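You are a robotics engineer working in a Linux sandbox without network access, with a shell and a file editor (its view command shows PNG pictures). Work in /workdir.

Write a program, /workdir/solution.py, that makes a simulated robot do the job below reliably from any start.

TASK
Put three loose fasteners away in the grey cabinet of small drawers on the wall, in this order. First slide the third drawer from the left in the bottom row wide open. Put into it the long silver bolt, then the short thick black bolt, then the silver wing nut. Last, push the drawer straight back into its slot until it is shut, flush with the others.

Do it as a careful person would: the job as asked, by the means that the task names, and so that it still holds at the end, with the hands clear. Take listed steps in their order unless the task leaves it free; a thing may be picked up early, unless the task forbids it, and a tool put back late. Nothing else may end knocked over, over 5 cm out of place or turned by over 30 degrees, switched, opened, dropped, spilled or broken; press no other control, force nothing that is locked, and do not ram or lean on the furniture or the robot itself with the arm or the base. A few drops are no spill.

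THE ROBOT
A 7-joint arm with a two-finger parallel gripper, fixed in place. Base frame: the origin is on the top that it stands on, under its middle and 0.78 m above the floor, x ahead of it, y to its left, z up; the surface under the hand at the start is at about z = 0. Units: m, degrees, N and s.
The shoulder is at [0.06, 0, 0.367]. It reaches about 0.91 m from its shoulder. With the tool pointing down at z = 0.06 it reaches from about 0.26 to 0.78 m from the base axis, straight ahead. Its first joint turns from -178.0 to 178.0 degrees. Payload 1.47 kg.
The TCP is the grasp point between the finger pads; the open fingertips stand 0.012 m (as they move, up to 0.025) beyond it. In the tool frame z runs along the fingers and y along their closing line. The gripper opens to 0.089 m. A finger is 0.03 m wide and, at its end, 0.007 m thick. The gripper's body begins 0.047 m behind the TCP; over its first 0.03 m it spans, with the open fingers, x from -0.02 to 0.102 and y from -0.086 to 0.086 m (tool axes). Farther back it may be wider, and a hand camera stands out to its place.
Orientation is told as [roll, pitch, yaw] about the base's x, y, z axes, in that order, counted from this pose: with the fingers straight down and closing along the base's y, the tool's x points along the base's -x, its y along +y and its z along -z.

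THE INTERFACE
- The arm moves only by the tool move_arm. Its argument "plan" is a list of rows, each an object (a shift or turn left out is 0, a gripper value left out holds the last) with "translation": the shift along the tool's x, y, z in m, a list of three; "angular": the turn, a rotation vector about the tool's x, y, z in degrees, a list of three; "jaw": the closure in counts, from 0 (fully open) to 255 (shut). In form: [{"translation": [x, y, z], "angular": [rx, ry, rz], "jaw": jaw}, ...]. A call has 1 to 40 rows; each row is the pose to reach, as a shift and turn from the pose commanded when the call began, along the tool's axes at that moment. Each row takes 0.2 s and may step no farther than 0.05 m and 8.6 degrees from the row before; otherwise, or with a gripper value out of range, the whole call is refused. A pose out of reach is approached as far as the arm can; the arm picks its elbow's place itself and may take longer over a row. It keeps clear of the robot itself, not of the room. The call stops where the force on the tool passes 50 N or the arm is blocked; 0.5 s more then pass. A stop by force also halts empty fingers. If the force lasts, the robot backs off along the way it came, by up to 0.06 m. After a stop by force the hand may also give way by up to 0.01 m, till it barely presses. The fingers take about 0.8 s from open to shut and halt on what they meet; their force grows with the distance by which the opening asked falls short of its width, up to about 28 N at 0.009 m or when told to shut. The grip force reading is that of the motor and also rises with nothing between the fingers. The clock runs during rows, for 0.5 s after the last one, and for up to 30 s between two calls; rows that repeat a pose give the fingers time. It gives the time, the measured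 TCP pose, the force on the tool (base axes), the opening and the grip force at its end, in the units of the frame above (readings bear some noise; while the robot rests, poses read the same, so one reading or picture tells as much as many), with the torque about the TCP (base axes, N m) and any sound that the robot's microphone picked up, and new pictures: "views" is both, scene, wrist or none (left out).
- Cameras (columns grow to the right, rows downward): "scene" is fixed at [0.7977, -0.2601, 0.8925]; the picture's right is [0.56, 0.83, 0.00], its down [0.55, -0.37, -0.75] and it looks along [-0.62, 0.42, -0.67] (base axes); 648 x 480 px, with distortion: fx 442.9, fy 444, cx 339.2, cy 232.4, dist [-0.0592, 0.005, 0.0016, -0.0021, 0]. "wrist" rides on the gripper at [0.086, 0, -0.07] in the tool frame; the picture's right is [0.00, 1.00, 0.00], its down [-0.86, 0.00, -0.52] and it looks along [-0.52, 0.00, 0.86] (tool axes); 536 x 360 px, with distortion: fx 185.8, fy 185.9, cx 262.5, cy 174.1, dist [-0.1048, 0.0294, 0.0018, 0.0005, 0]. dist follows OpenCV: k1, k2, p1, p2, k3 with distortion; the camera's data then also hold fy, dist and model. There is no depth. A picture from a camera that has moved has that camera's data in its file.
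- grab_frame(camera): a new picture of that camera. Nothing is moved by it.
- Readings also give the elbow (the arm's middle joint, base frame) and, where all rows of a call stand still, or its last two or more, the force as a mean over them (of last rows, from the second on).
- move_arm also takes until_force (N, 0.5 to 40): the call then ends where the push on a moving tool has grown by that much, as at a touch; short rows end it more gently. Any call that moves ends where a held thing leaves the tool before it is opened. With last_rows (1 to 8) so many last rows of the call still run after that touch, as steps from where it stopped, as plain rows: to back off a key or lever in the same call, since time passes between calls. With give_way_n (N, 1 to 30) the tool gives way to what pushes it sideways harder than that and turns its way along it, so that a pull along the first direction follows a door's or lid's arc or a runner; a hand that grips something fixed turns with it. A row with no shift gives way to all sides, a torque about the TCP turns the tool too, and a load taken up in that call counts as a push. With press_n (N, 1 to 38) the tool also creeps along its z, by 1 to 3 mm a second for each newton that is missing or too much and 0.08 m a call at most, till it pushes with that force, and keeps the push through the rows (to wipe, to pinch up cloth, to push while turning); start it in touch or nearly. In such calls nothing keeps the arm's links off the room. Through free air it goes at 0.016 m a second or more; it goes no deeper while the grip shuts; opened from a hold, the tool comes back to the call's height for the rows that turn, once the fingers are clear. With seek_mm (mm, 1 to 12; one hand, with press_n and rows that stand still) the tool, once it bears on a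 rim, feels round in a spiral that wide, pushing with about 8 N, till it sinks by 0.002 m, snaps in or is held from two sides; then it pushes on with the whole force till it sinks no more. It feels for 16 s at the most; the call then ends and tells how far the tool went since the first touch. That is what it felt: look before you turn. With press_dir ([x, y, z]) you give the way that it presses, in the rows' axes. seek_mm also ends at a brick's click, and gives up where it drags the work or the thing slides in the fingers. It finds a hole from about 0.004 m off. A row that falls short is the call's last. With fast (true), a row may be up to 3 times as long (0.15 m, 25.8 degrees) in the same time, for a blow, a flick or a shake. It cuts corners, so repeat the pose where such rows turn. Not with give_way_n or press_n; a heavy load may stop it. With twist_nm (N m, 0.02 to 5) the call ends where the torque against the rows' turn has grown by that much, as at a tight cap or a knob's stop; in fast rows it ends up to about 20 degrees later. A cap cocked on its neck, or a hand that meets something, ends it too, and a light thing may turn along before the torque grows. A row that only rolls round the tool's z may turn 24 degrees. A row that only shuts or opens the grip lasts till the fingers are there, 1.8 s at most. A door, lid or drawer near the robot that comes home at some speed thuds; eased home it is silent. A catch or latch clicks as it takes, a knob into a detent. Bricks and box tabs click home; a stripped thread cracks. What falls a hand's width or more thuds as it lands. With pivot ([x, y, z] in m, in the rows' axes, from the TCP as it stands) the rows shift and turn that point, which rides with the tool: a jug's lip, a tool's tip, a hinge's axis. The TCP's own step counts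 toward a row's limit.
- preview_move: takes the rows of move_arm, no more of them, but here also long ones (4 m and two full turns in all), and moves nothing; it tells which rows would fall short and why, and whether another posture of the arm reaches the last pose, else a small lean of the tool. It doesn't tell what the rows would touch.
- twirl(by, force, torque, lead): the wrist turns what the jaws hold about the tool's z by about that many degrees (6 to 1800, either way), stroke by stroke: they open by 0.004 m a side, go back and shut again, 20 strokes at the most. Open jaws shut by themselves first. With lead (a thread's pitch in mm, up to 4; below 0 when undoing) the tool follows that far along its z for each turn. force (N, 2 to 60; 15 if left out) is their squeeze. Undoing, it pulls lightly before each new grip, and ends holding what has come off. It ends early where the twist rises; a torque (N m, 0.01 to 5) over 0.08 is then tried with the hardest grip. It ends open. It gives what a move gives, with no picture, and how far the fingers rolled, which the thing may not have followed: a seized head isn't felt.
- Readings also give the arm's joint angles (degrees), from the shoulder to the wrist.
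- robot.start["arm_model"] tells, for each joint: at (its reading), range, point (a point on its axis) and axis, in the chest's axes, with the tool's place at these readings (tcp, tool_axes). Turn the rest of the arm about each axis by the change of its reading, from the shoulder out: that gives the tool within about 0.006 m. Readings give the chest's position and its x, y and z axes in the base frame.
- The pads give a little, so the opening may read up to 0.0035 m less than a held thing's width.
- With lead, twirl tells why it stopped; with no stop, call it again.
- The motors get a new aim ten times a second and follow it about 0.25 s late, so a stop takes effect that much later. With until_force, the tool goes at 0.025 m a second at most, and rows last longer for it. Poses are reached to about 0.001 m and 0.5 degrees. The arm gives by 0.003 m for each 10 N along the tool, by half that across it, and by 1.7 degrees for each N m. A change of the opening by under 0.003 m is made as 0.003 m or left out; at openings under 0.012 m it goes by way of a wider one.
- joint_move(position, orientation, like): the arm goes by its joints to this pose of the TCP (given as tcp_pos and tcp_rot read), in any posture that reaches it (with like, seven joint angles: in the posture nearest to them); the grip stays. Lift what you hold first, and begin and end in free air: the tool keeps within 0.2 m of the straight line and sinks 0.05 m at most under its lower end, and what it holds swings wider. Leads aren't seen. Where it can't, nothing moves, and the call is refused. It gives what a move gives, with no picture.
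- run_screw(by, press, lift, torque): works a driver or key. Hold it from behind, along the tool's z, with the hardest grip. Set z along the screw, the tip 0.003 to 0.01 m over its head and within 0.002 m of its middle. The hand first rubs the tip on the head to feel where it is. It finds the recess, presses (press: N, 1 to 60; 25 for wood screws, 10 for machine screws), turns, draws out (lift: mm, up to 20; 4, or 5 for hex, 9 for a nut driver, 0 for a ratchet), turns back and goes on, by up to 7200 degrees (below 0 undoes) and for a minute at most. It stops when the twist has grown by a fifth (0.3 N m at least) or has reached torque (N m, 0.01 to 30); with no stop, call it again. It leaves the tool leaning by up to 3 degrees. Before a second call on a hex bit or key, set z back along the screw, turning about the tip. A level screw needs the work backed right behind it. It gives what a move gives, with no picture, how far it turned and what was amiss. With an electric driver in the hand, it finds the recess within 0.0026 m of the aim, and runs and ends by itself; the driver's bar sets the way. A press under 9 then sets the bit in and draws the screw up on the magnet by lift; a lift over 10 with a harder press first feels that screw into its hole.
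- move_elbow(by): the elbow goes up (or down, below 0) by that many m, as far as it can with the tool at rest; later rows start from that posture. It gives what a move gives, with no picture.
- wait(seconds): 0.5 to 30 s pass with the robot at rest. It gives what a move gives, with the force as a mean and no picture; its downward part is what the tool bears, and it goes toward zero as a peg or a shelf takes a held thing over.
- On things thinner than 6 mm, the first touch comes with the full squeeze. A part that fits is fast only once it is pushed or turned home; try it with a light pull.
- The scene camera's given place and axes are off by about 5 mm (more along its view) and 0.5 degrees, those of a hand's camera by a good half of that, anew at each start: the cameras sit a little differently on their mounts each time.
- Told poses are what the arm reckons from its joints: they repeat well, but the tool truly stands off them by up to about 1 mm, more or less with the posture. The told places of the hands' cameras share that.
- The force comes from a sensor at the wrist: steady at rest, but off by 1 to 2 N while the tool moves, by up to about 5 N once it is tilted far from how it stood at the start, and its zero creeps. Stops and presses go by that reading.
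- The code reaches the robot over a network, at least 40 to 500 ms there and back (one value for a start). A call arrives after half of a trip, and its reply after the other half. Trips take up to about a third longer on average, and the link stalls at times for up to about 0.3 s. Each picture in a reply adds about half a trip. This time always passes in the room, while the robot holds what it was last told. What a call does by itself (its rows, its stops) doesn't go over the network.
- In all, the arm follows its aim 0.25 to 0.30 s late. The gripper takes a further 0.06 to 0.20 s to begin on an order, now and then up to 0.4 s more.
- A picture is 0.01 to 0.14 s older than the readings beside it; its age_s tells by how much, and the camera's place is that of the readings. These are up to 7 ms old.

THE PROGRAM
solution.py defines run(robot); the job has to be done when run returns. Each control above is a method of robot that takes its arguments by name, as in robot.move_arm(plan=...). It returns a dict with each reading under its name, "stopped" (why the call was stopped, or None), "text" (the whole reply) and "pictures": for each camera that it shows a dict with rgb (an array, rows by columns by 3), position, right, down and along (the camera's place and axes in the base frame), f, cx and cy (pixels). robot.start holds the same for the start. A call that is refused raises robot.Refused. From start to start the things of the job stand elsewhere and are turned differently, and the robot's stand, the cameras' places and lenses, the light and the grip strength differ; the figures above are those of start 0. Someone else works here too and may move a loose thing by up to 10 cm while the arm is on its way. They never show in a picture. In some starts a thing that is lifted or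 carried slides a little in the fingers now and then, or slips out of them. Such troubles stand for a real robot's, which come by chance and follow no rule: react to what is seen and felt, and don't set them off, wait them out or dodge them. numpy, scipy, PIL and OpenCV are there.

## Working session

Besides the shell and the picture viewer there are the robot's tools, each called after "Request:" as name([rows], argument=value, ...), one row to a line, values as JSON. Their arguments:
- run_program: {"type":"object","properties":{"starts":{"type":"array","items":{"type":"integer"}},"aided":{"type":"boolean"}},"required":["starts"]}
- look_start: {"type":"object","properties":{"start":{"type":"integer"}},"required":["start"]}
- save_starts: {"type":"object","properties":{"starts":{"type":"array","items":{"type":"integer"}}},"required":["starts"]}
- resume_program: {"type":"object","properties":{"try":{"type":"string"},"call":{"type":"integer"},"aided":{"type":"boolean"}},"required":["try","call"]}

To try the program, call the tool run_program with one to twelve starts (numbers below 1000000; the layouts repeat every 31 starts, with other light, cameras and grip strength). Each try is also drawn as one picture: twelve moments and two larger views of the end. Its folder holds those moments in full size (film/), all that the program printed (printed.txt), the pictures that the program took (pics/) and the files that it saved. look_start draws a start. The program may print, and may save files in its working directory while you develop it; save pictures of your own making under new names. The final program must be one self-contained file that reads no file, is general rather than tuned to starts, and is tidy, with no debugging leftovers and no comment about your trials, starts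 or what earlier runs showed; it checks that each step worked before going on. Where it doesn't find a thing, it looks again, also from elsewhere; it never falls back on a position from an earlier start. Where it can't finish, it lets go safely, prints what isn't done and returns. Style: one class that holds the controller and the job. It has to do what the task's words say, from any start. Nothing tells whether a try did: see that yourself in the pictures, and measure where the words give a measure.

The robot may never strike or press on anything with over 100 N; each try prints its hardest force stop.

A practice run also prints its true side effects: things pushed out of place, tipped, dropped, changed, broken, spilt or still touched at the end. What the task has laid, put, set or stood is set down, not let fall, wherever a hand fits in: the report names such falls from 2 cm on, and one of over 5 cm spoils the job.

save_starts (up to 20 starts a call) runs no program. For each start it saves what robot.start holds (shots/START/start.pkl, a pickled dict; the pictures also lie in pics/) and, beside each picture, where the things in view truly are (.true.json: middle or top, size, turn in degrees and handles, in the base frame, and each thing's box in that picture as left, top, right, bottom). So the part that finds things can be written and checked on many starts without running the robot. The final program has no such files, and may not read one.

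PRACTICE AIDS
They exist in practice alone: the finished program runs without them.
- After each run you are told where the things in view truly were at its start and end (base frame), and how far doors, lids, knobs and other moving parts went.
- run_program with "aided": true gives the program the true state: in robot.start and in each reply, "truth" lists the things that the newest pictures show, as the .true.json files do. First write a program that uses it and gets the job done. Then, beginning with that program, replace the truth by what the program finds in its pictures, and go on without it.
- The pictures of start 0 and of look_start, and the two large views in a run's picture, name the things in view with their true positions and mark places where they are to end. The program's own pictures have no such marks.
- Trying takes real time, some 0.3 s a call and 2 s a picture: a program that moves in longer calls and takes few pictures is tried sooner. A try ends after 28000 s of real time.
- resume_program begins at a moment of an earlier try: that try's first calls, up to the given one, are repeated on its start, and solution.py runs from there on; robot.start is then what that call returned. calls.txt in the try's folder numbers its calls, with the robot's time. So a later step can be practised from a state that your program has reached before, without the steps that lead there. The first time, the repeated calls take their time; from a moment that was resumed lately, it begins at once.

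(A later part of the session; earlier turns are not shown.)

Request:
run_program(starts=[16,21,22,26,27,3,18,9], aided=true)

```text
start 16: the program ran to its end; ended at 440 s after 223 calls; force stops 0; side effects: big bolt was dropped, not set down; hex bolt was dropped, not set down; wing nut was dropped, not set down; picture: runs/033_start16/film.png
truly, at the start (base frame, m): bottom third small parts cabinet drawer middle [0.756, 0.094, 0.249], slid to 0.0 (shut 0.0, open 0.125); bolt middle [0.381, -0.476, 0.009], turned -101.0 degrees; bottom third small parts cabinet drawer inside top [0.757, 0.095, 0.232], turned -45.0 degrees; black bolt middle [0.235, -0.336, 0.008], turned 112.0 degrees; wing nut middle [0.431, -0.234, 0.01], turned -12.0 degrees; drill lever middle [0.34, 0.135, 0.263], turned to -0.0 degrees (shut 0.0, open 72.0)
truly, at the end (base frame, m): bottom third small parts cabinet drawer middle [0.756, 0.094, 0.249], slid to 0.0 (shut 0.0, open 0.125); bottom third small parts cabinet drawer inside top [0.757, 0.095, 0.232], turned -45.0 degrees; black bolt middle [0.737, 0.074, 0.24], turned -134.0 degrees; second third small parts cabinet drawer middle [0.756, 0.094, 0.395], slid to 0.0 (shut 0.0, open 0.125); third third small parts cabinet drawer middle [0.756, 0.094, 0.322], slid to 0.0 (shut 0.0, open 0.125); bath lid middle [0.779, -0.083, 0.196], turned -45.0 degrees; second second small parts cabinet drawer middle [0.688, 0.162, 0.395], slid to 0.0 (shut 0.0, open 0.125); second right small parts cabinet drawer middle [0.825, 0.025, 0.395], slid to 0.0 (shut 0.0, open 0.125); third second small parts cabinet drawer middle [0.688, 0.162, 0.322], slid to 0.0 (shut 0.0, open 0.125); third right small parts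 cabinet drawer middle [0.825, 0.025, 0.322], slid to 0.0 (shut 0.0, open 0.125); top third small parts cabinet drawer middle [0.756, 0.094, 0.468], slid to 0.0 (shut 0.0, open 0.125); top second small parts cabinet drawer middle [0.688, 0.162, 0.468], slid to 0.0 (shut 0.0, open 0.125); top right small parts cabinet drawer middle [0.825, 0.025, 0.468], slid to 0.0 (shut 0.0, open 0.125); bottom second small parts cabinet drawer middle [0.688, 0.162, 0.249], slid to 0.0 (shut 0.0, open 0.125); bottom right small parts cabinet drawer middle [0.825, 0.025, 0.249], slid to 0.0 (shut 0.0, open 0.125); second left small parts cabinet drawer middle [0.619, 0.231, 0.395], slid to 0.0 (shut 0.0, open 0.125)
truly, parts that move: bottom third small parts cabinet drawer slides from 0 (shut) to 125 (open) mm: 0 at the start, 0 to 124.8 on the way, 0 at the end; drill lever turns from 0 (shut) to 72 (open) degrees: -0 at the start, -0 to -0 on the way, -0 at the end; top second small parts cabinet drawer slides from 0 (shut) to 125 (open) mm: 0 at the start, 0 to 0 on the way, 0 at the end; top left small parts cabinet drawer slides from 0 (shut) to 125 (open) mm: 0 at the start, 0 to 0 on the way, 0 at the end; top third small parts cabinet drawer slides from 0 (shut) to 125 (open) mm: 0 at the start, 0 to 0 on the way, 0 at the end; second second small parts cabinet drawer slides from 0 (shut) to 125 (open) mm: 0 at the start, 0 to 0 on the way, 0 at the end; second left small parts cabinet drawer slides from 0 (shut) to 125 (open) mm: 0 at the start, 0 to 0 on the way, 0 at the end; second third small parts cabinet drawer slides from 0 (shut) to 125 (open) mm: 0 at the start, 0 to 0 on the way, 0 at the end

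start 21: the program ran to its end; ended at 922 s after 521 calls; force stops 0; side effects: scale tare was pressed out of turn; big bolt was dropped, not set down; hex bolt was dropped, not set down; wing nut was dropped, not set down; picture: runs/033_start21/film.png
truly, at the start (base frame, m): bottom third small parts cabinet drawer middle [0.721, 0.129, 0.249], slid to 0.0 (shut 0.0, open 0.125); bolt middle [0.487, -0.322, 0.009], turned 146.0 degrees; black bolt middle [0.516, -0.504, 0.008], turned -89.0 degrees; wing nut middle [0.585, -0.442, 0.01], turned 1.0 degrees
truly, at the end (base frame, m): bottom third small parts cabinet drawer middle [0.721, 0.129, 0.249], slid to 0.0 (shut 0.0, open 0.125); black bolt middle [0.704, 0.114, 0.24], turned -135.0 degrees; second third small parts cabinet drawer middle [0.721, 0.129, 0.395], slid to 0.0 (shut 0.0, open 0.125); third third small parts cabinet drawer middle [0.721, 0.129, 0.322], slid to 0.0 (shut 0.0, open 0.125); bath lid middle [0.744, -0.048, 0.196], turned -45.0 degrees; second second small parts cabinet drawer middle [0.652, 0.198, 0.395], slid to 0.0 (shut 0.0, open 0.125); third second small parts cabinet drawer middle [0.652, 0.198, 0.322], slid to 0.0 (shut 0.0, open 0.125); second right small parts cabinet drawer middle [0.789, 0.061, 0.395], slid to 0.0 (shut 0.0, open 0.125); third right small parts cabinet drawer middle [0.789, 0.061, 0.322], slid to 0.0 (shut 0.0, open 0.125); top third small parts cabinet drawer middle [0.721, 0.129, 0.468], slid to 0.0 (shut 0.0, open 0.125); top second small parts cabinet drawer middle [0.652, 0.198, 0.468], slid to 0.0 (shut 0.0, open 0.125); top right small parts cabinet drawer middle [0.789, 0.061, 0.468], slid to 0.0 (shut 0.0, open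 0.125); bottom second small parts cabinet drawer middle [0.652, 0.198, 0.249], slid to 0.0 (shut 0.0, open 0.125); bottom right small parts cabinet drawer middle [0.789, 0.061, 0.249], slid to 0.0 (shut 0.0, open 0.125); second left small parts cabinet drawer middle [0.584, 0.266, 0.395], slid to 0.0 (shut 0.0, open 0.125); third left small parts cabinet drawer middle [0.584, 0.266, 0.322], slid to 0.0 (shut 0.0, open 0.125)
truly, parts that move: bottom third small parts cabinet drawer slides from 0 (shut) to 125 (open) mm: 0 at the start, 0 to 124.7 on the way, 0 at the end; top second small parts cabinet drawer slides from 0 (shut) to 125 (open) mm: 0 at the start, 0 to 0 on the way, 0 at the end; top left small parts cabinet drawer slides from 0 (shut) to 125 (open) mm: 0 at the start, 0 to 0 on the way, 0 at the end; top third small parts cabinet drawer slides from 0 (shut) to 125 (open) mm: 0 at the start, 0 to 0 on the way, 0 at the end; second second small parts cabinet drawer slides from 0 (shut) to 125 (open) mm: 0 at the start, 0 to 0 on the way, 0 at the end; second left small parts cabinet drawer slides from 0 (shut) to 125 (open) mm: 0 at the start, 0 to 0 on the way, 0 at the end; second third small parts cabinet drawer slides from 0 (shut) to 125 (open) mm: 0 at the start, 0 to 0 on the way, 0 at the end; top right small parts cabinet drawer slides from 0 (shut) to 125 (open) mm: 0 at the start, 0 to 0 on the way, 0 at the end

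start 22: the program ran to its end; ended at 503 s after 228 calls; force stops 0; side effects: none; picture: runs/033_start22/film.png
truly, at the start (base frame, m): bottom third small parts cabinet drawer middle [0.519, 0.551, 0.249], slid to 0.0 (shut 0.0, open 0.125); bolt middle [0.38, -0.017, 0.009], turned -53.0 degrees; black bolt middle [0.421, -0.082, 0.008], turned -176.0 degrees; wing nut middle [0.753, -0.005, 0.01], turned 132.0 degrees; drill lever middle [0.195, 0.286, 0.263], turned to -0.0 degrees (shut 0.0, open 72.0); top left small parts cabinet drawer middle [0.324, 0.551, 0.468], slid to 0.0 (shut 0.0, open 0.125); top second small parts cabinet drawer middle [0.421, 0.551, 0.468], slid to 0.0 (shut 0.0, open 0.125)
truly, at the end (base frame, m): bottom third small parts cabinet drawer middle [0.519, 0.551, 0.249], slid to 0.0 (shut 0.0, open 0.125); black bolt middle [0.517, 0.511, 0.24], turned -3.0 degrees; wing nut middle [0.52, 0.533, 0.241], turned 89.0 degrees; second third small parts cabinet drawer middle [0.519, 0.551, 0.395], slid to 0.0 (shut 0.0, open 0.125); third third small parts cabinet drawer middle [0.519, 0.551, 0.322], slid to 0.0 (shut 0.0, open 0.125); bath lid middle [0.66, 0.442, 0.196], turned 0.0 degrees; second right small parts cabinet drawer middle [0.616, 0.551, 0.395], slid to 0.0 (shut 0.0, open 0.125); second second small parts cabinet drawer middle [0.421, 0.551, 0.395], slid to 0.0 (shut 0.0, open 0.125); third right small parts cabinet drawer middle [0.616, 0.551, 0.322], slid to 0.0 (shut 0.0, open 0.125); third second small parts cabinet drawer middle [0.421, 0.551, 0.322], slid to 0.0 (shut 0.0, open 0.125); top third small parts cabinet drawer middle [0.519, 0.551, 0.468], slid to 0.0 (shut 0.0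, open 0.125); top right small parts cabinet drawer middle [0.616, 0.551, 0.468], slid to 0.0 (shut 0.0, open 0.125); top second small parts cabinet drawer middle [0.421, 0.551, 0.468], slid to 0.0 (shut 0.0, open 0.125); bottom right small parts cabinet drawer middle [0.616, 0.551, 0.249], slid to 0.0 (shut 0.0, open 0.125); bottom second small parts cabinet drawer middle [0.421, 0.551, 0.249], slid to 0.0 (shut 0.0, open 0.125); second left small parts cabinet drawer middle [0.324, 0.551, 0.395], slid to 0.0 (shut 0.0, open 0.125)
truly, parts that move: bottom third small parts cabinet drawer slides from 0 (shut) to 125 (open) mm: 0 at the start, 0 to 124.8 on the way, 0 at the end; drill lever turns from 0 (shut) to 72 (open) degrees: -0 at the start, -0 to -0 on the way, -0 at the end; top left small parts cabinet drawer slides from 0 (shut) to 125 (open) mm: 0 at the start, 0 to 0 on the way, 0 at the end; top second small parts cabinet drawer slides from 0 (shut) to 125 (open) mm: 0 at the start, 0 to 0 on the way, 0 at the end; second left small parts cabinet drawer slides from 0 (shut) to 125 (open) mm: 0 at the start, 0 to 0 on the way, 0 at the end; second second small parts cabinet drawer slides from 0 (shut) to 125 (open) mm: 0 at the start, 0 to 0 on the way, 0 at the end; top third small parts cabinet drawer slides from 0 (shut) to 125 (open) mm: 0 at the start, 0 to 0 on the way, 0 at the end; second third small parts cabinet drawer slides from 0 (shut) to 125 (open) mm: 0 at the start, 0 to 0 on the way, 0 at the end

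start 26: the program ran to its end; ended at 600 s after 285 calls; force stops 0; side effects: wing nut was dropped, not set down; big bolt was dropped, not set down; hex bolt was dropped, not set down; picture: runs/033_start26/film.png
truly, at the start (base frame, m): bottom third small parts cabinet drawer middle [0.685, 0.094, 0.249], slid to 0.0 (shut 0.0, open 0.125); bolt middle [0.282, -0.264, 0.009], turned -19.0 degrees; bottom third small parts cabinet drawer inside top [0.687, 0.095, 0.232], turned -45.0 degrees; black bolt middle [0.494, -0.374, 0.008], turned -151.0 degrees; wing nut middle [0.529, -0.482, 0.01], turned -94.0 degrees
truly, at the end (base frame, m): bottom third small parts cabinet drawer middle [0.685, 0.094, 0.249], slid to 0.0 (shut 0.0, open 0.125); bottom third small parts cabinet drawer inside top [0.687, 0.095, 0.232], turned -45.0 degrees; black bolt middle [0.658, 0.07, 0.24], turned 48.0 degrees; wing nut middle [0.682, 0.068, 0.237], turned -150.0 degrees; second third small parts cabinet drawer middle [0.685, 0.094, 0.395], slid to 0.0 (shut 0.0, open 0.125); third third small parts cabinet drawer middle [0.685, 0.094, 0.322], slid to 0.0 (shut 0.0, open 0.125); bath lid middle [0.709, -0.083, 0.196], turned -45.0 degrees; second second small parts cabinet drawer middle [0.617, 0.162, 0.395], slid to 0.0 (shut 0.0, open 0.125); second right small parts cabinet drawer middle [0.754, 0.025, 0.395], slid to 0.0 (shut 0.0, open 0.125); third second small parts cabinet drawer middle [0.617, 0.162, 0.322], slid to 0.0 (shut 0.0, open 0.125); third right small parts cabinet drawer middle [0.754, 0.025, 0.322], slid to 0.0 (shut 0.0, open 0.125); top third small parts cabinet drawer middle [0.685, 0.094, 0.468], slid to 0.0 (shut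 0.0, open 0.125); top second small parts cabinet drawer middle [0.617, 0.162, 0.468], slid to 0.0 (shut 0.0, open 0.125); top right small parts cabinet drawer middle [0.754, 0.025, 0.468], slid to 0.0 (shut 0.0, open 0.125); bottom second small parts cabinet drawer middle [0.617, 0.162, 0.249], slid to 0.0 (shut 0.0, open 0.125); bottom right small parts cabinet drawer middle [0.754, 0.025, 0.249], slid to 0.0 (shut 0.0, open 0.125)
truly, parts that move: bottom third small parts cabinet drawer slides from 0 (shut) to 125 (open) mm: 0 at the start, 0 to 124.8 on the way, 0 at the end; top second small parts cabinet drawer slides from 0 (shut) to 125 (open) mm: 0 at the start, 0 to 0 on the way, 0 at the end; top left small parts cabinet drawer slides from 0 (shut) to 125 (open) mm: 0 at the start, 0 to 0 on the way, 0 at the end; top third small parts cabinet drawer slides from 0 (shut) to 125 (open) mm: 0 at the start, 0 to 0 on the way, 0 at the end; second second small parts cabinet drawer slides from 0 (shut) to 125 (open) mm: 0 at the start, 0 to 0 on the way, 0 at the end; second left small parts cabinet drawer slides from 0 (shut) to 125 (open) mm: 0 at the start, 0 to 0 on the way, 0 at the end; second third small parts cabinet drawer slides from 0 (shut) to 125 (open) mm: 0 at the start, 0 to 0 on the way, 0 at the end; top right small parts cabinet drawer slides from 0 (shut) to 125 (open) mm: 0 at the start, 0 to 0 on the way, 0 at the end

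start 27: the program ran to its end; ended at 988 s after 565 calls; force stops 0; side effects: hex bolt was dropped, not set down; picture: runs/033_start27/film.png
truly, at the start (base frame, m): bottom third small parts cabinet drawer middle [0.518, 0.551, 0.249], slid to 0.0 (shut 0.0, open 0.125); bolt middle [0.529, 0.069, 0.009], turned -64.0 degrees; black bolt middle [0.595, 0.059, 0.008], turned -89.0 degrees; wing nut middle [0.606, -0.055, 0.01], turned -75.0 degrees; drill lever middle [0.195, 0.286, 0.263], turned to -0.0 degrees (shut 0.0, open 72.0)
truly, at the end (base frame, m): bolt middle [0.527, 0.186, 0.009], turned -102.0 degrees; black bolt middle [0.595, 0.059, 0.008], turned -89.0 degrees; wing nut middle [0.606, -0.055, 0.01], turned -75.0 degrees; digital scale tare button middle [0.476, 0.157, 0.019], slid to -0.0 (shut 0.0, open 0.002); steel gear middle [0.565, 0.18, 0.009], turned 0.0 degrees; brass pulley middle [0.565, 0.25, 0.011], turned 0.0 degrees; digital scale middle [0.423, 0.244, 0.009], turned -1.0 degrees; inspection stamp middle [0.64, 0.27, 0.031], turned 23.0 degrees; job card middle [0.685, 0.155, 0.001], turned -6.0 degrees; ink pad middle [0.735, 0.275, 0.008], turned 0.0 degrees; ultrasonic bath timer knob middle [0.694, 0.346, 0.032], turned to 0.0 degrees (shut 0.0, open 270.0); aluminium blank middle [0.275, 0.245, 0.006], turned 14.0 degrees; bath lid middle [0.66, 0.442, 0.196], turned 0.0 degrees; aluminium blank middle [0.296, 0.3, 0.006], turned -27.0 degrees; ultrasonic bath middle [0.66, 0.442, 0.09], turned 0.0 degrees; measuring jug middle [0.862, 0.171, 0.065], turned -50.0 degrees
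truly, parts that move: bottom third small parts cabinet drawer slides from 0 (shut) to 125 (open) mm: 0 at the start, 0 to 124.8 on the way, 124.8 at the end; drill lever turns from 0 (shut) to 72 (open) degrees: -0 at the start, -0 to -0 on the way, -0 at the end; top left small parts cabinet drawer slides from 0 (shut) to 125 (open) mm: 0 at the start, 0 to 0 on the way, 0 at the end; top second small parts cabinet drawer slides from 0 (shut) to 125 (open) mm: 0 at the start, 0 to 0 on the way, 0 at the end; top third small parts cabinet drawer slides from 0 (shut) to 125 (open) mm: 0 at the start, 0 to 0 on the way, 0 at the end; second left small parts cabinet drawer slides from 0 (shut) to 125 (open) mm: 0 at the start, 0 to 0 on the way, 0 at the end; second second small parts cabinet drawer slides from 0 (shut) to 125 (open) mm: 0 at the start, 0 to 0 on the way, 0 at the end; second third small parts cabinet drawer slides from 0 (shut) to 125 (open) mm: 0 at the start, 0 to 0 on the way, 0 at the end
Stopped: the long bolt could not be put away. Not done: put away the long bolt, put away the black bolt, put away the wing nut, shut the drawer.

start 3: the program ran to its end; ended at 330 s after 165 calls; force stops 0; side effects: big bolt was dropped, not set down; hex bolt was dropped, not set down; wing nut was dropped, not set down; picture: runs/033_start3/film.png
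truly, at the start (base frame, m): bottom third small parts cabinet drawer middle [0.268, 0.601, 0.249], slid to 0.0 (shut 0.0, open 0.125); bolt middle [0.224, -0.07, 0.009], turned -152.0 degrees; bottom third small parts cabinet drawer inside top [0.268, 0.602, 0.232], turned 0.0 degrees; black bolt middle [0.481, 0.02, 0.008], turned 134.0 degrees; wing nut middle [0.633, 0.066, 0.01], turned 7.0 degrees
truly, at the end (base frame, m): bottom third small parts cabinet drawer middle [0.268, 0.601, 0.249], slid to 0.0 (shut 0.0, open 0.125); bottom third small parts cabinet drawer inside top [0.268, 0.602, 0.232], turned 0.0 degrees; black bolt middle [0.268, 0.565, 0.24], turned 90.0 degrees; second third small parts cabinet drawer middle [0.268, 0.601, 0.395], slid to 0.0 (shut 0.0, open 0.125); third third small parts cabinet drawer middle [0.268, 0.601, 0.322], slid to 0.0 (shut 0.0, open 0.125); bath lid middle [0.41, 0.492, 0.196], turned 0.0 degrees; second right small parts cabinet drawer middle [0.365, 0.601, 0.395], slid to 0.0 (shut 0.0, open 0.125); third right small parts cabinet drawer middle [0.365, 0.601, 0.322], slid to 0.0 (shut 0.0, open 0.125); second second small parts cabinet drawer middle [0.171, 0.601, 0.395], slid to 0.0 (shut 0.0, open 0.125); third second small parts cabinet drawer middle [0.171, 0.601, 0.322], slid to 0.0 (shut 0.0, open 0.125); top third small parts cabinet drawer middle [0.268, 0.601, 0.468], slid to 0.0 (shut 0.0, open 0.125); top right small parts cabinet drawer middle [0.365, 0.601, 0.468], slid to 0.0 (shut 0.0, open 0.125); top second small parts cabinet drawer middle [0.171, 0.601, 0.468], slid to 0.0 (shut 0.0, open 0.125); bottom right small parts cabinet drawer middle [0.365, 0.601, 0.249], slid to 0.0 (shut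 0.0, open 0.125); bottom second small parts cabinet drawer middle [0.171, 0.601, 0.249], slid to 0.0 (shut 0.0, open 0.125); second left small parts cabinet drawer middle [0.074, 0.601, 0.395], slid to 0.0 (shut 0.0, open 0.125)
truly, parts that move: bottom third small parts cabinet drawer slides from 0 (shut) to 125 (open) mm: 0 at the start, 0 to 124.8 on the way, 0 at the end; top third small parts cabinet drawer slides from 0 (shut) to 125 (open) mm: 0 at the start, 0 to 0 on the way, 0 at the end; top second small parts cabinet drawer slides from 0 (shut) to 125 (open) mm: 0 at the start, 0 to 0 on the way, 0 at the end; top right small parts cabinet drawer slides from 0 (shut) to 125 (open) mm: 0 at the start, 0 to 0 on the way, 0 at the end; second third small parts cabinet drawer slides from 0 (shut) to 125 (open) mm: 0 at the start, 0 to 0 on the way, 0 at the end; second second small parts cabinet drawer slides from 0 (shut) to 125 (open) mm: 0 at the start, 0 to 0 on the way, 0 at the end; second right small parts cabinet drawer slides from 0 (shut) to 125 (open) mm: 0 at the start, 0 to 0 on the way, 0 at the end; second left small parts cabinet drawer slides from 0 (shut) to 125 (open) mm: 0 at the start, 0 to 0 on the way, 0 at the end

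start 18: the program ran to its end; ended at 581 s after 225 calls; force stops 0; side effects: none; picture: runs/033_start18/film.png
truly, at the start (base frame, m): bottom third small parts cabinet drawer middle [0.615, 0.165, 0.249], slid to 0.0 (shut 0.0, open 0.125); bolt middle [0.021, -0.197, 0.009], turned 148.0 degrees; black bolt middle [0.266, -0.418, 0.008], turned 8.0 degrees; wing nut middle [0.328, -0.418, 0.01], turned 118.0 degrees; top left small parts cabinet drawer middle [0.477, 0.302, 0.468], slid to 0.0 (shut 0.0, open 0.125); drill lever middle [0.199, 0.205, 0.263], turned to -0.0 degrees (shut 0.0, open 72.0); top second small parts cabinet drawer middle [0.546, 0.233, 0.468], slid to 0.0 (shut 0.0, open 0.125); second left small parts cabinet drawer middle [0.477, 0.302, 0.395], slid to 0.0 (shut 0.0, open 0.125); second second small parts cabinet drawer middle [0.546, 0.233, 0.395], slid to 0.0 (shut 0.0, open 0.125); third left small parts cabinet drawer middle [0.477, 0.302, 0.322], slid to 0.0 (shut 0.0, open 0.125); top third small parts cabinet drawer middle [0.615, 0.165, 0.468], slid to 0.0 (shut 0.0, open 0.125); third second small parts cabinet drawer middle [0.546, 0.233, 0.322], slid to 0.0 (shut 0.0, open 0.125); second third small parts cabinet drawer middle [0.615, 0.165, 0.395], slid to 0.0 (shut 0.0, open 0.125); drill switch middle [0.169, 0.24, 0.192], turned to 0.0 degrees (shut 0.0, open 24.0); bottom left small parts cabinet drawer middle [0.477, 0.302, 0.249], slid to 0.0 (shut 0.0, open 0.125); third third small parts cabinet drawer middle [0.615, 0.165, 0.322], slid to 0.0 (shut 0.0, open 0.125)
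truly, at the end (base frame, m): bottom third small parts cabinet drawer middle [0.526, 0.076, 0.249], slid to 0.1248 (shut 0.0, open 0.125); bolt middle [0.074, -0.137, 0.009], turned 158.0 degrees; bottom third small parts cabinet drawer inside top [0.528, 0.077, 0.232], turned -45.0 degrees; black bolt middle [0.266, -0.418, 0.008], turned 8.0 degrees; wing nut middle [0.328, -0.418, 0.01], turned 118.0 degrees; digital scale tare button middle [0.31, -0.085, 0.019], slid to -0.0 (shut 0.0, open 0.002); steel gear middle [0.385, -0.131, 0.009], turned -45.0 degrees; hand file middle [0.108, 0.158, 0.011], turned 139.0 degrees; digital scale middle [0.332, 0.014, 0.009], turned -45.0 degrees; emery stick middle [0.068, 0.132, 0.005], turned 130.0 degrees; aluminium blank middle [0.226, 0.12, 0.006], turned -31.0 degrees; brass pulley middle [0.435, -0.081, 0.011], turned -45.0 degrees; drill lever middle [0.199, 0.205, 0.263], turned to -0.0 degrees (shut 0.0, open 72.0); job card middle [0.453, -0.233, 0.001], turned -51.0 degrees; aluminium blank middle [0.28, 0.144, 0.006], turned -72.0 degrees; table clamp screw middle [0.146, 0.217, 0.036], turned to 0.0 degrees (shut 0.0, open 360.0)
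truly, parts that move: bottom third small parts cabinet drawer slides from 0 (shut) to 125 (open) mm: 0 at the start, 0 to 124.8 on the way, 124.8 at the end; top left small parts cabinet drawer slides from 0 (shut) to 125 (open) mm: 0 at the start, 0 to 0 on the way, 0 at the end; drill lever turns from 0 (shut) to 72 (open) degrees: -0 at the start, -0 to -0 on the way, -0 at the end; top second small parts cabinet drawer slides from 0 (shut) to 125 (open) mm: 0 at the start, 0 to 0 on the way, 0 at the end; second left small parts cabinet drawer slides from 0 (shut) to 125 (open) mm: 0 at the start, 0 to 0 on the way, 0 at the end; second second small parts cabinet drawer slides from 0 (shut) to 125 (open) mm: 0 at the start, 0 to 0 on the way, 0 at the end; third left small parts cabinet drawer slides from 0 (shut) to 125 (open) mm: 0 at the start, 0 to 0 on the way, 0 at the end; top third small parts cabinet drawer slides from 0 (shut) to 125 (open) mm: 0 at the start, 0 to 0 on the way, 0 at the end
Stopped: the long bolt could not be put away. Not done: put away the long bolt, put away the black bolt, put away the wing nut, shut the drawer.

start 9: the program ran to its end; ended at 955 s after 506 calls; force stops 0; side effects: wing nut was dropped, not set down; big bolt was dropped, not set down; hex bolt was dropped, not set down; picture: runs/033_start9/film.png
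truly, at the start (base frame, m): bottom third small parts cabinet drawer middle [0.519, 0.551, 0.249], slid to 0.0 (shut 0.0, open 0.125); bolt middle [0.444, 0.048, 0.009], turned -133.0 degrees; black bolt middle [0.421, -0.058, 0.008], turned -52.0 degrees; wing nut middle [0.752, -0.099, 0.01], turned -58.0 degrees; drill lever middle [0.195, 0.286, 0.263], turned to -0.0 degrees (shut 0.0, open 72.0)
truly, at the end (base frame, m): wing nut middle [0.404, 0.388, 0.007], turned -161.0 degrees; digital scale tare button middle [0.48, 0.159, 0.019], slid to -0.0 (shut 0.0, open 0.002); steel gear middle [0.565, 0.18, 0.009], turned 0.0 degrees; job card middle [0.685, 0.155, 0.001], turned -6.0 degrees; brass pulley middle [0.578, 0.247, 0.011], turned 14.0 degrees; inspection stamp middle [0.64, 0.27, 0.031], turned 23.0 degrees; measuring jug middle [0.862, 0.171, 0.065], turned -50.0 degrees; ink pad middle [0.735, 0.275, 0.008], turned 0.0 degrees; digital scale middle [0.425, 0.245, 0.009], turned 0.0 degrees; ultrasonic bath timer knob middle [0.694, 0.346, 0.032], turned to 0.0 degrees (shut 0.0, open 270.0)
truly, parts that move: bottom third small parts cabinet drawer slides from 0 (shut) to 125 (open) mm: 0 at the start, 0 to 124.8 on the way, 123.6 at the end; drill lever turns from 0 (shut) to 72 (open) degrees: -0 at the start, -0 to -0 on the way, -0 at the end; top left small parts cabinet drawer slides from 0 (shut) to 125 (open) mm: 0 at the start, 0 to 0 on the way, 0 at the end; top second small parts cabinet drawer slides from 0 (shut) to 125 (open) mm: 0 at the start, 0 to 0 on the way, 0 at the end; second left small parts cabinet drawer slides from 0 (shut) to 125 (open) mm: 0 at the start, 0 to 0 on the way, 0 at the end; top third small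 parts cabinet drawer slides from 0 (shut) to 125 (open) mm: 0 at the start, 0 to 0 on the way, 0 at the end; second second small parts cabinet drawer slides from 0 (shut) to 125 (open) mm: 0 at the start, 0 to 0 on the way, 0 at the end; second third small parts cabinet drawer slides from 0 (shut) to 125 (open) mm: 0 at the start, 0 to 0 on the way, 0 at the end
Stopped: the wing nut was not found. Not done: put away the wing nut, shut the drawer.
```

```bash
cd /workdir; cp core.py solution.py; python3 rep2.py 033 1300
```

```text
== 033_start16
gain0 l@36(141,-608 h306 o36 z24 HELD9.6) 
 DROP@46 long bolt [ 29. -304. 305.] true [18, -259, 7] h97 t60 l@62(13,-254 h282 o18 z31 HELD9.6) gain385 b@86(-66,-608 h252 o44 z24 HELD31.6) 
 DROP@96 black bolt [ -29. -372. 262.] b@101(-84,-430 h318 o44 z24 HELD18.8) gain839 w@122(-1,-394 h213 o36 z25 HELD12.4) 
 DROP@132 wing nut [ -0. -275. 301.] true [25, -256, 6] h-56 t90 w@148(17,-264 h9 o41 z32) true [26, -260, 6] h-81 t90 w@171(28,-272 h267 o41 z33) w@199(28,-271 h267 o51 z30 HELD8.4) gain356

== 033_start18
gain0 l@33(-161,-609 h15 o18 z28)

== 033_start21
gain0 l@36(144,-417 h12 o36 z25 HELD9.6) 
 DROP@46 long bolt [ 46. -296. 283.] true [-45, -308, 25] h-128 t60 l@62(-47,-309 h234 o18 z54) true [-50, -308, 25] h-128 t60 l@90(-52,-307 h243 o18 z44) true [-52, -308, 25] h-121 t60 l@118(-60,-318 h243 o18 z44) true [-56, -311, 25] h-121 t60 l@146(-68,-329 h243 o24 z44) true [-59, -310, 25] h-124 t60 l@174(-63,-311 h243 o18 z44) true [-62, -315, 25] h-118 t60 l@202(-74,-333 h231 o41 z42) true [-64, -319, 25] h-118 t60 l@230(-74,-337 h249 o18 z49) true [-67, -321, 25] h-116 t60 l@258(-77,-339 h234 o41 z42) true [-69, -325, 25] h-116 t60 l@286(-81,-344 h246 o18 z43) true [-73, -328, 25] h-117 t60 l@314(-87,-347 h243 o36 z42)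 true [-75, -330, 25] h-118 t60 l@342(-90,-348 h240 o18 z44) true [-80, -331, 25] h-123 t60 l@370(-98,-348 h234 o36 z42) true [-83, -332, 25] h-125 t60 noCH l@419(-91,-352 h234 o18 z43 HELD10.0) gain338 b@439(304,-523 h318 o44 z24 HELD18.7) 
 DROP@449 black bolt [ 80. -314. 294.] b@454(59,-360 h321 o44 z24 HELD18.7) gain830 w@475(310,-433 h228 o36 z25 HELD12.4) 
 DROP@485 wing nut [ 132. -322. 262.] true [133, -321, 12] h89 t0 w@501(135,-312 h315 o62 z29 HELD12.7) gain621

== 033_start22
gain0 l@36(-137,-503 h309 o36 z24 HELD9.5) 
 DROP@46 long bolt [ -69. -372. 247.] SLIP@59 pick>lift [-81.9 -419.7 131.9] l@51(-82,-419 h270 o36 z24) l@63(-85,-402 h282 o36 z25 HELD10.0) gain515 b@86(-98,-565 h3 o44 z24 HELD18.9) 
 DROP@96 black bolt [ -24. -315. 298.] true [-135, -228, 26] h72 t180 b@112(-138,-218 h342 o26 z60) b@131(-134,-226 h342 o26 z60) true [-135, -228, 26] h73 t180 b@159(-135,-227 h342 o32 z43 HELD31.6) gain656 w@181(233,-488 h309 o36 z24 HELD12.8) 
 DROP@191 wing nut [ 78. -323. 280.] true [78, -324, 10] h132 t0 w@207(71,-316 h327 o41 z24 HELD12.4) gain658

== 033_start26
gain0 l@36(-27,-466 h207 o36 z24 HELD9.5) 
 DROP@46 long bolt [ -4. -274. 316.] true [6, -221, 9] h-96 t0 l@62(4,-227 h264 o18 z35) l@90(5,-237 h270 o18 z36) l@118(5,-215 h270 o18 z35) l@146(8,-217 h264 o18 z33 HELD9.5) gain534 b@170(194,-397 h255 o44 z24 HELD18.7) 
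 DROP@180 black bolt [ 60. -288. 285.] true [79, -221, 8] h220 t120 b@196(79,-225 h9 o60 z21 HELD18.7) gain588 w@216(294,-452 h309 o36 z24 HELD12.2) 
 DROP@226 wing nut [ 112. -321. 271.] true [111, -320, 12] h-77 t0 SLIP@249 pick>lift [106.5 -350.1 149.4] w@242(107,-311 h327 o62 z23) true [131, -326, 8] h-33 t114 w@264(118,-323 h285 o52 z28 HELD8.8) gain477

== 033_start27
gain0 SLIP@45 pick>lift [13.3 -416.9 150.3] l@37(13,-417 h300 o36 z24) l@49(23,-448 h294 o36 z24 HELD9.6) 
 DROP@59 long bolt [ 5. -291. 297.] true [8, -299, 9] h-96 t0 l@75(9,-303 h264 o18 z36) true [8, -298, 9] h-96 t0 l@103(10,-294 h264 o18 z36) l@131(8,-320 h264 o18 z35) l@159(9,-312 h264 o18 z34) l@187(9,-303 h264 o18 z36) l@215(10,-294 h264 o18 z36) true [9, -298, 9] h-96 t0 l@243(10,-294 h264 o24 z35) l@271(9,-303 h264 o24 z35) l@299(8,-320 h264 o18 z34) l@327(9,-312 h264 o18 z35) l@355(10,-303 h264 o18 z36) l@383(9,-312 h264 o24 z35) l@411(8,-320 h264 o24 z35) l@439(10,-294 h264 o18 z35) true [10, -299, 9] h-98 t0 l@467(12,-295 h246 o23 z37) true [8, -297, 9] h-102 t0 l@495(11,-293 h261 o24 z35) l@523(7,-295 h261 o18 z36) true [9, -297, 9] h-102 t0 l@551(5,-304 h258 o18 z36)

== 033_start3
gain0 l@36(-45,-606 h30 o18 z28 HELD9.5) 
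 DROP@46 long bolt [ 15. -291. 313.] true [17, -273, 7] h69 t60 l@62(20,-265 h249 o18 z25 HELD9.9) gain499 b@82(212,-513 h318 o44 z24 HELD18.7) 
 DROP@92 black bolt [ 108. -379. 245.] b@97(115,-386 h267 o44 z24 HELD18.7) gain767 w@118(362,-469 h6 o36 z25 HELD12.2) 
 DROP@128 wing nut [ 133. -325. 273.] true [134, -326, 12] h-54 t0 w@144(133,-322 h354 o62 z23 HELD13.9) gain605

== 033_start9
gain0 l@33(-77,-439 h228 o36 z25 HELD9.7) 
 DROP@43 long bolt [ -13. -272. 313.] true [-40, -281, 27] h54 t0 l@59(-39,-273 h234 o18 z43) true [-38, -276, 27] h53 t0 l@87(-25,-255 h231 o24 z43) true [-38, -274, 27] h55 t0 l@115(-37,-267 h234 o18 z43) true [-34, -267, 27] h54 t0 l@143(-23,-246 h234 o18 z43) true [-31, -262, 27] h52 t0 l@171(-19,-241 h231 o18 z43) true [-28, -255, 27] h50 t0 l@199(-13,-235 h225 o18 z43) true [-20, -248, 26] h37 t2 l@227(1,-226 h354 o52 z41) true [-20, -241, 26] h36 t2 l@255(-15,-237 h234 o23 z43) true [5, -253, 17] h37 t61 l@283(18,-245 h9 o51 z23 HELD9.9) gain448 b@303(-98,-541 h306 o44 z24 HELD18.7) 
 DROP@313 black bolt [ -42. -368. 262.] b@318(110,-515 h225 o44 z24 HELD18.7) gain845 w@339(233,-582 h300 o36 z24 HELD12.8) 
 DROP@349 wing nut [ 33. -284. 318.] true [-115, -95, 7] h-161 t89 w@365(44,-255 h255 o52 z22) w@388(46,-254 h258 o62 z21) noCH w@432(45,-254 h240 o56 z22) w@455(55,-251 h255 o62 z21) noCH noCH
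```

```bash
cd /workdir; cmp core.py solution.py; grep -A44 -m1 "SPOT" runs/033_start18/dev.txt | cut -c1-165 | grep -v "descend .* t.*\[.* 1[0-9][0-9]\.[0-9]*\]" | head -48; for r in 21 9 22; do grep -B6 -m1 "CHANGE" runs/033_start$r/dev.txt | grep "CH" | cut -c1-170; done
```

```text
    SPOT long bolt  (array([-170., -612.]), 195) err side 4.6 along 4.7 dh 2 11 [('l', 0.8, [-170, -612]), ('b', 0.36, [-131, -596]), ('w', 0.7, [-151, -606]), ('l',
 33 approach                 j t77 [-155.5 -626.6  149.9] F [-0.1 -0.3 -0.1] w88.7 [-99 -22  -4 171  -2  39 -71] g0  
    SPOT long bolt  (array([-166., -608.]), 195) err side 0.6 along -0.7 dh 2 3 [('l', 0.85, [-166, -608]), ('w', 0.6, [-147, -601])]
    REACH False tilt 4 clear 0.012
    REACH False tilt 4 clear 0.012
    REACH False tilt 4 clear 0.012
    REACH False tilt 4 clear 0.008
    REACH False tilt 4 clear 0.011
    REACH False tilt 8 clear 0.012
    REACH True tilt 8 clear 0.017
    PICK long bolt [-161. -609.   27.] 375 open 18
 43 pick>descend             m t86 [-158.8 -612.1   52.4] F [-0.2  0.1 -0.1] w18.0 [-97   8  -2 172   4   8 -74] g0  
 44 pick>descend             m t89 [-160.3 -609.6   27.7] F [0.1 0.3 0.4] w18.0 [-100   17    1  171    6    0  -75] g0 stopped in row 11: TOUCH 
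 45 pick>pick                m t91 [-160.3 -609.6   27.7] F [0.2 0.4 0.3] w18.0 [-100   17    1  171    6    0  -75] g0  
 46 pick>grip                m t92 [-160.3 -609.6   27.6] F [-0.  -0.1  0. ] w0.0 [-100   17    1  171    6    0  -75] g22  
 47 pick>grip                m t94 [-160.2 -609.7   27.7] F [0.1 0.1 0.2] w18.0 [-100   17    1  171    6    0  -75] g0  
 48 pick>lift                m t96 [-151.1 -623.3  150.8] F [ 0.1  0.3 -0.2] w18.0 [-95 -23  -7 171  -4  39 -68] g0  
    HELD False 18.0
 49 search>grip              m t98 [-151.  -623.4  150.7] F [ 0.4  0.3 -0.3] w88.7 [-95 -22  -7 171  -4  39 -68] g0  
 50 approach>search          j t102 [  79.9 -490.1  250.1] F [ 0.1  0.1 -0.1] w88.7 [-54 -15   1 146   0  49  82] g0  
    SPOT long bolt  None  4 [('l', 0.36, [233, -551])]
 52 approach>search          j t105 [ 260.  -469.8  201. ] F [ 0.2 -0.2 -0.4] w88.7 [-50  21   2 111  -1  48  88] g0  
    SPOT long bolt  None  3 []
 54 approach>search          j t109 [ -65.7 -472.6  199.1] F [ 0.1 -0.4 -0.1] w88.7 [-54 -41   0 173   0  52  81] g0  
    SPOT long bolt  (array([-171., -532.]), 207) err side 0.9 along 4.7 dh 4 9 [('l', 0.87, [-171, -532]), ('w', 0.59, [-160, -527]), ('l', 0.86, [-171, -532]), ('w'
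 56 approach                 j t120 [-143.4 -563.7  150.5] F [0.4 0.1 0.2] w88.7 [-86 -23  -2 171  -1  49 -24] g0  
    SPOT long bolt  (array([-168., -529.]), 207) err side 0.9 along 2.4 dh 4 3 [('l', 0.83, [-168, -529]), ('w', 0.62, [-171, -533])]
    REACH False tilt 17 clear 0.000
    REACH False tilt 17 clear 0.000
    REACH False tilt 17 clear 0.000
    REACH False tilt 17 clear 0.000
 62 approach                 j t136 [-139.6 -559.9  150.1] F [0.5 0.1 0. ] w88.7 [-87 -23   1 171   0  49 157] g0  
    SPOT long bolt  None  1 [('l', 0.53, [-170, -527])]
 64 search>grip              m t137 [-139.6 -559.9  150.1] F [ 0.4 -0.   0.1] w88.7 [-87 -23   1 171   0  49 157] g0  
 65 approach>search          j t140 [  80.8 -489.6  250. ] F [ 0.3 -0.  -0.1] w88.7 [-55 -15   2 146   1  49  81] g0  
    SPOT long bolt  (array([-172., -532.]), 207) err side 1.9 along 4.7 dh 4 9 [('l', 0.83, [-172, -532]), ('w', 0.67, [-171, -533]), ('l', 0.33, [233, -551])]
 67 approach                 j t153 [-144.6 -563.3  150.4] F [0.2 0.4 0. ] w88.7 [-87 -24  -1 171   0  49 -25] g0  
    SPOT long bolt  None  0 []
 69 search>grip              m t154 [-144.3 -563.3  150.5] F [ 0.2  0.4 -0.1] w88.7 [-87 -24  -1 171   0  49 -25] g0  
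 70 approach>search          j t158 [  80.7 -490.1  250. ] F [-0.3 -0.1  0.2] w88.7 [-54 -15   1 146   1  49  81] g0  
    SPOT long bolt  (array([-171., -532.]), 204) err side 0.9 along 4.7 dh 1 9 [('l', 0.82, [-171, -532]), ('w', 0.67, [-171, -533]), ('l', 0.35, [232, -552])]
 72 approach                 j t170 [-143.2 -563.3  150.2] F [0.4 0.1 0.4] w88.7 [-86 -23  -2 171  -1  49 -21] g0  
    SPOT long bolt  (array([-168., -530.]), 204) err side 1.7 along 2.8 dh 1 3 [('l', 0.84, [-168, -530]), ('w', 0.6, [-172, -534])]
    REACH False tilt 17 clear 0.000
    SPOT long bolt CH (array([ -44., -301.]), 66) err side -0.6 along -7.3 dh -166 6 [('l', 0.41, [-36, -301]), ('l', 0.49, [-44, -301])]
    SPOT long bolt CH (array([ -47., -306.]), 234) err side 2.4 along -2.3 dh 2 11 [('l', 0.77, [-47, -306]), ('l', 0.77, [-47, -306]), ('l', 0.68, [-50, -307]), ('l', 0.
    SPOT long bolt CH None  1 []
    CHANGE long bolt [ -44. -305.    4.] err side -0.1 along -3.5 dh 2 [('bolt', [-45, -308, 25], -128, 60)]
    SPOT long bolt CH None  6 [('l', 0.34, [-101, -321]), ('l', 0.37, [-37, -278]), ('l', 0.37, [-37, -279]), ('l', 0.33, [-101, -321]), ('l', 0.34, [-101, -321])]
    SPOT long bolt CH (array([ -42., -277.]), 54) err side 2.1 along -3.7 dh 0 8 [('l', 0.82, [-42, -277]), ('l', 0.83, [-42, -277]), ('l', 0.38, [-52, -294])]
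    SPOT long bolt CH None  1 []
    CHANGE long bolt [ -42. -277.    0.] err side 2.1 along -3.7 dh 0 [('bolt', [-40, -281, 27], 54, 0)]
    SPOT black bolt CH (array([-138., -218.]), 72) err side 3.3 along -10.3 dh 0 3 [('b', 0.97, [-138, -218])]
    SPOT black bolt CH None  0 []
    SPOT black bolt CH None  0 []
    CHANGE black bolt [-138. -218.    0.] err side 3.3 along -10.3 dh 0 [('black', [-135, -228, 26], 72, 180)]
```

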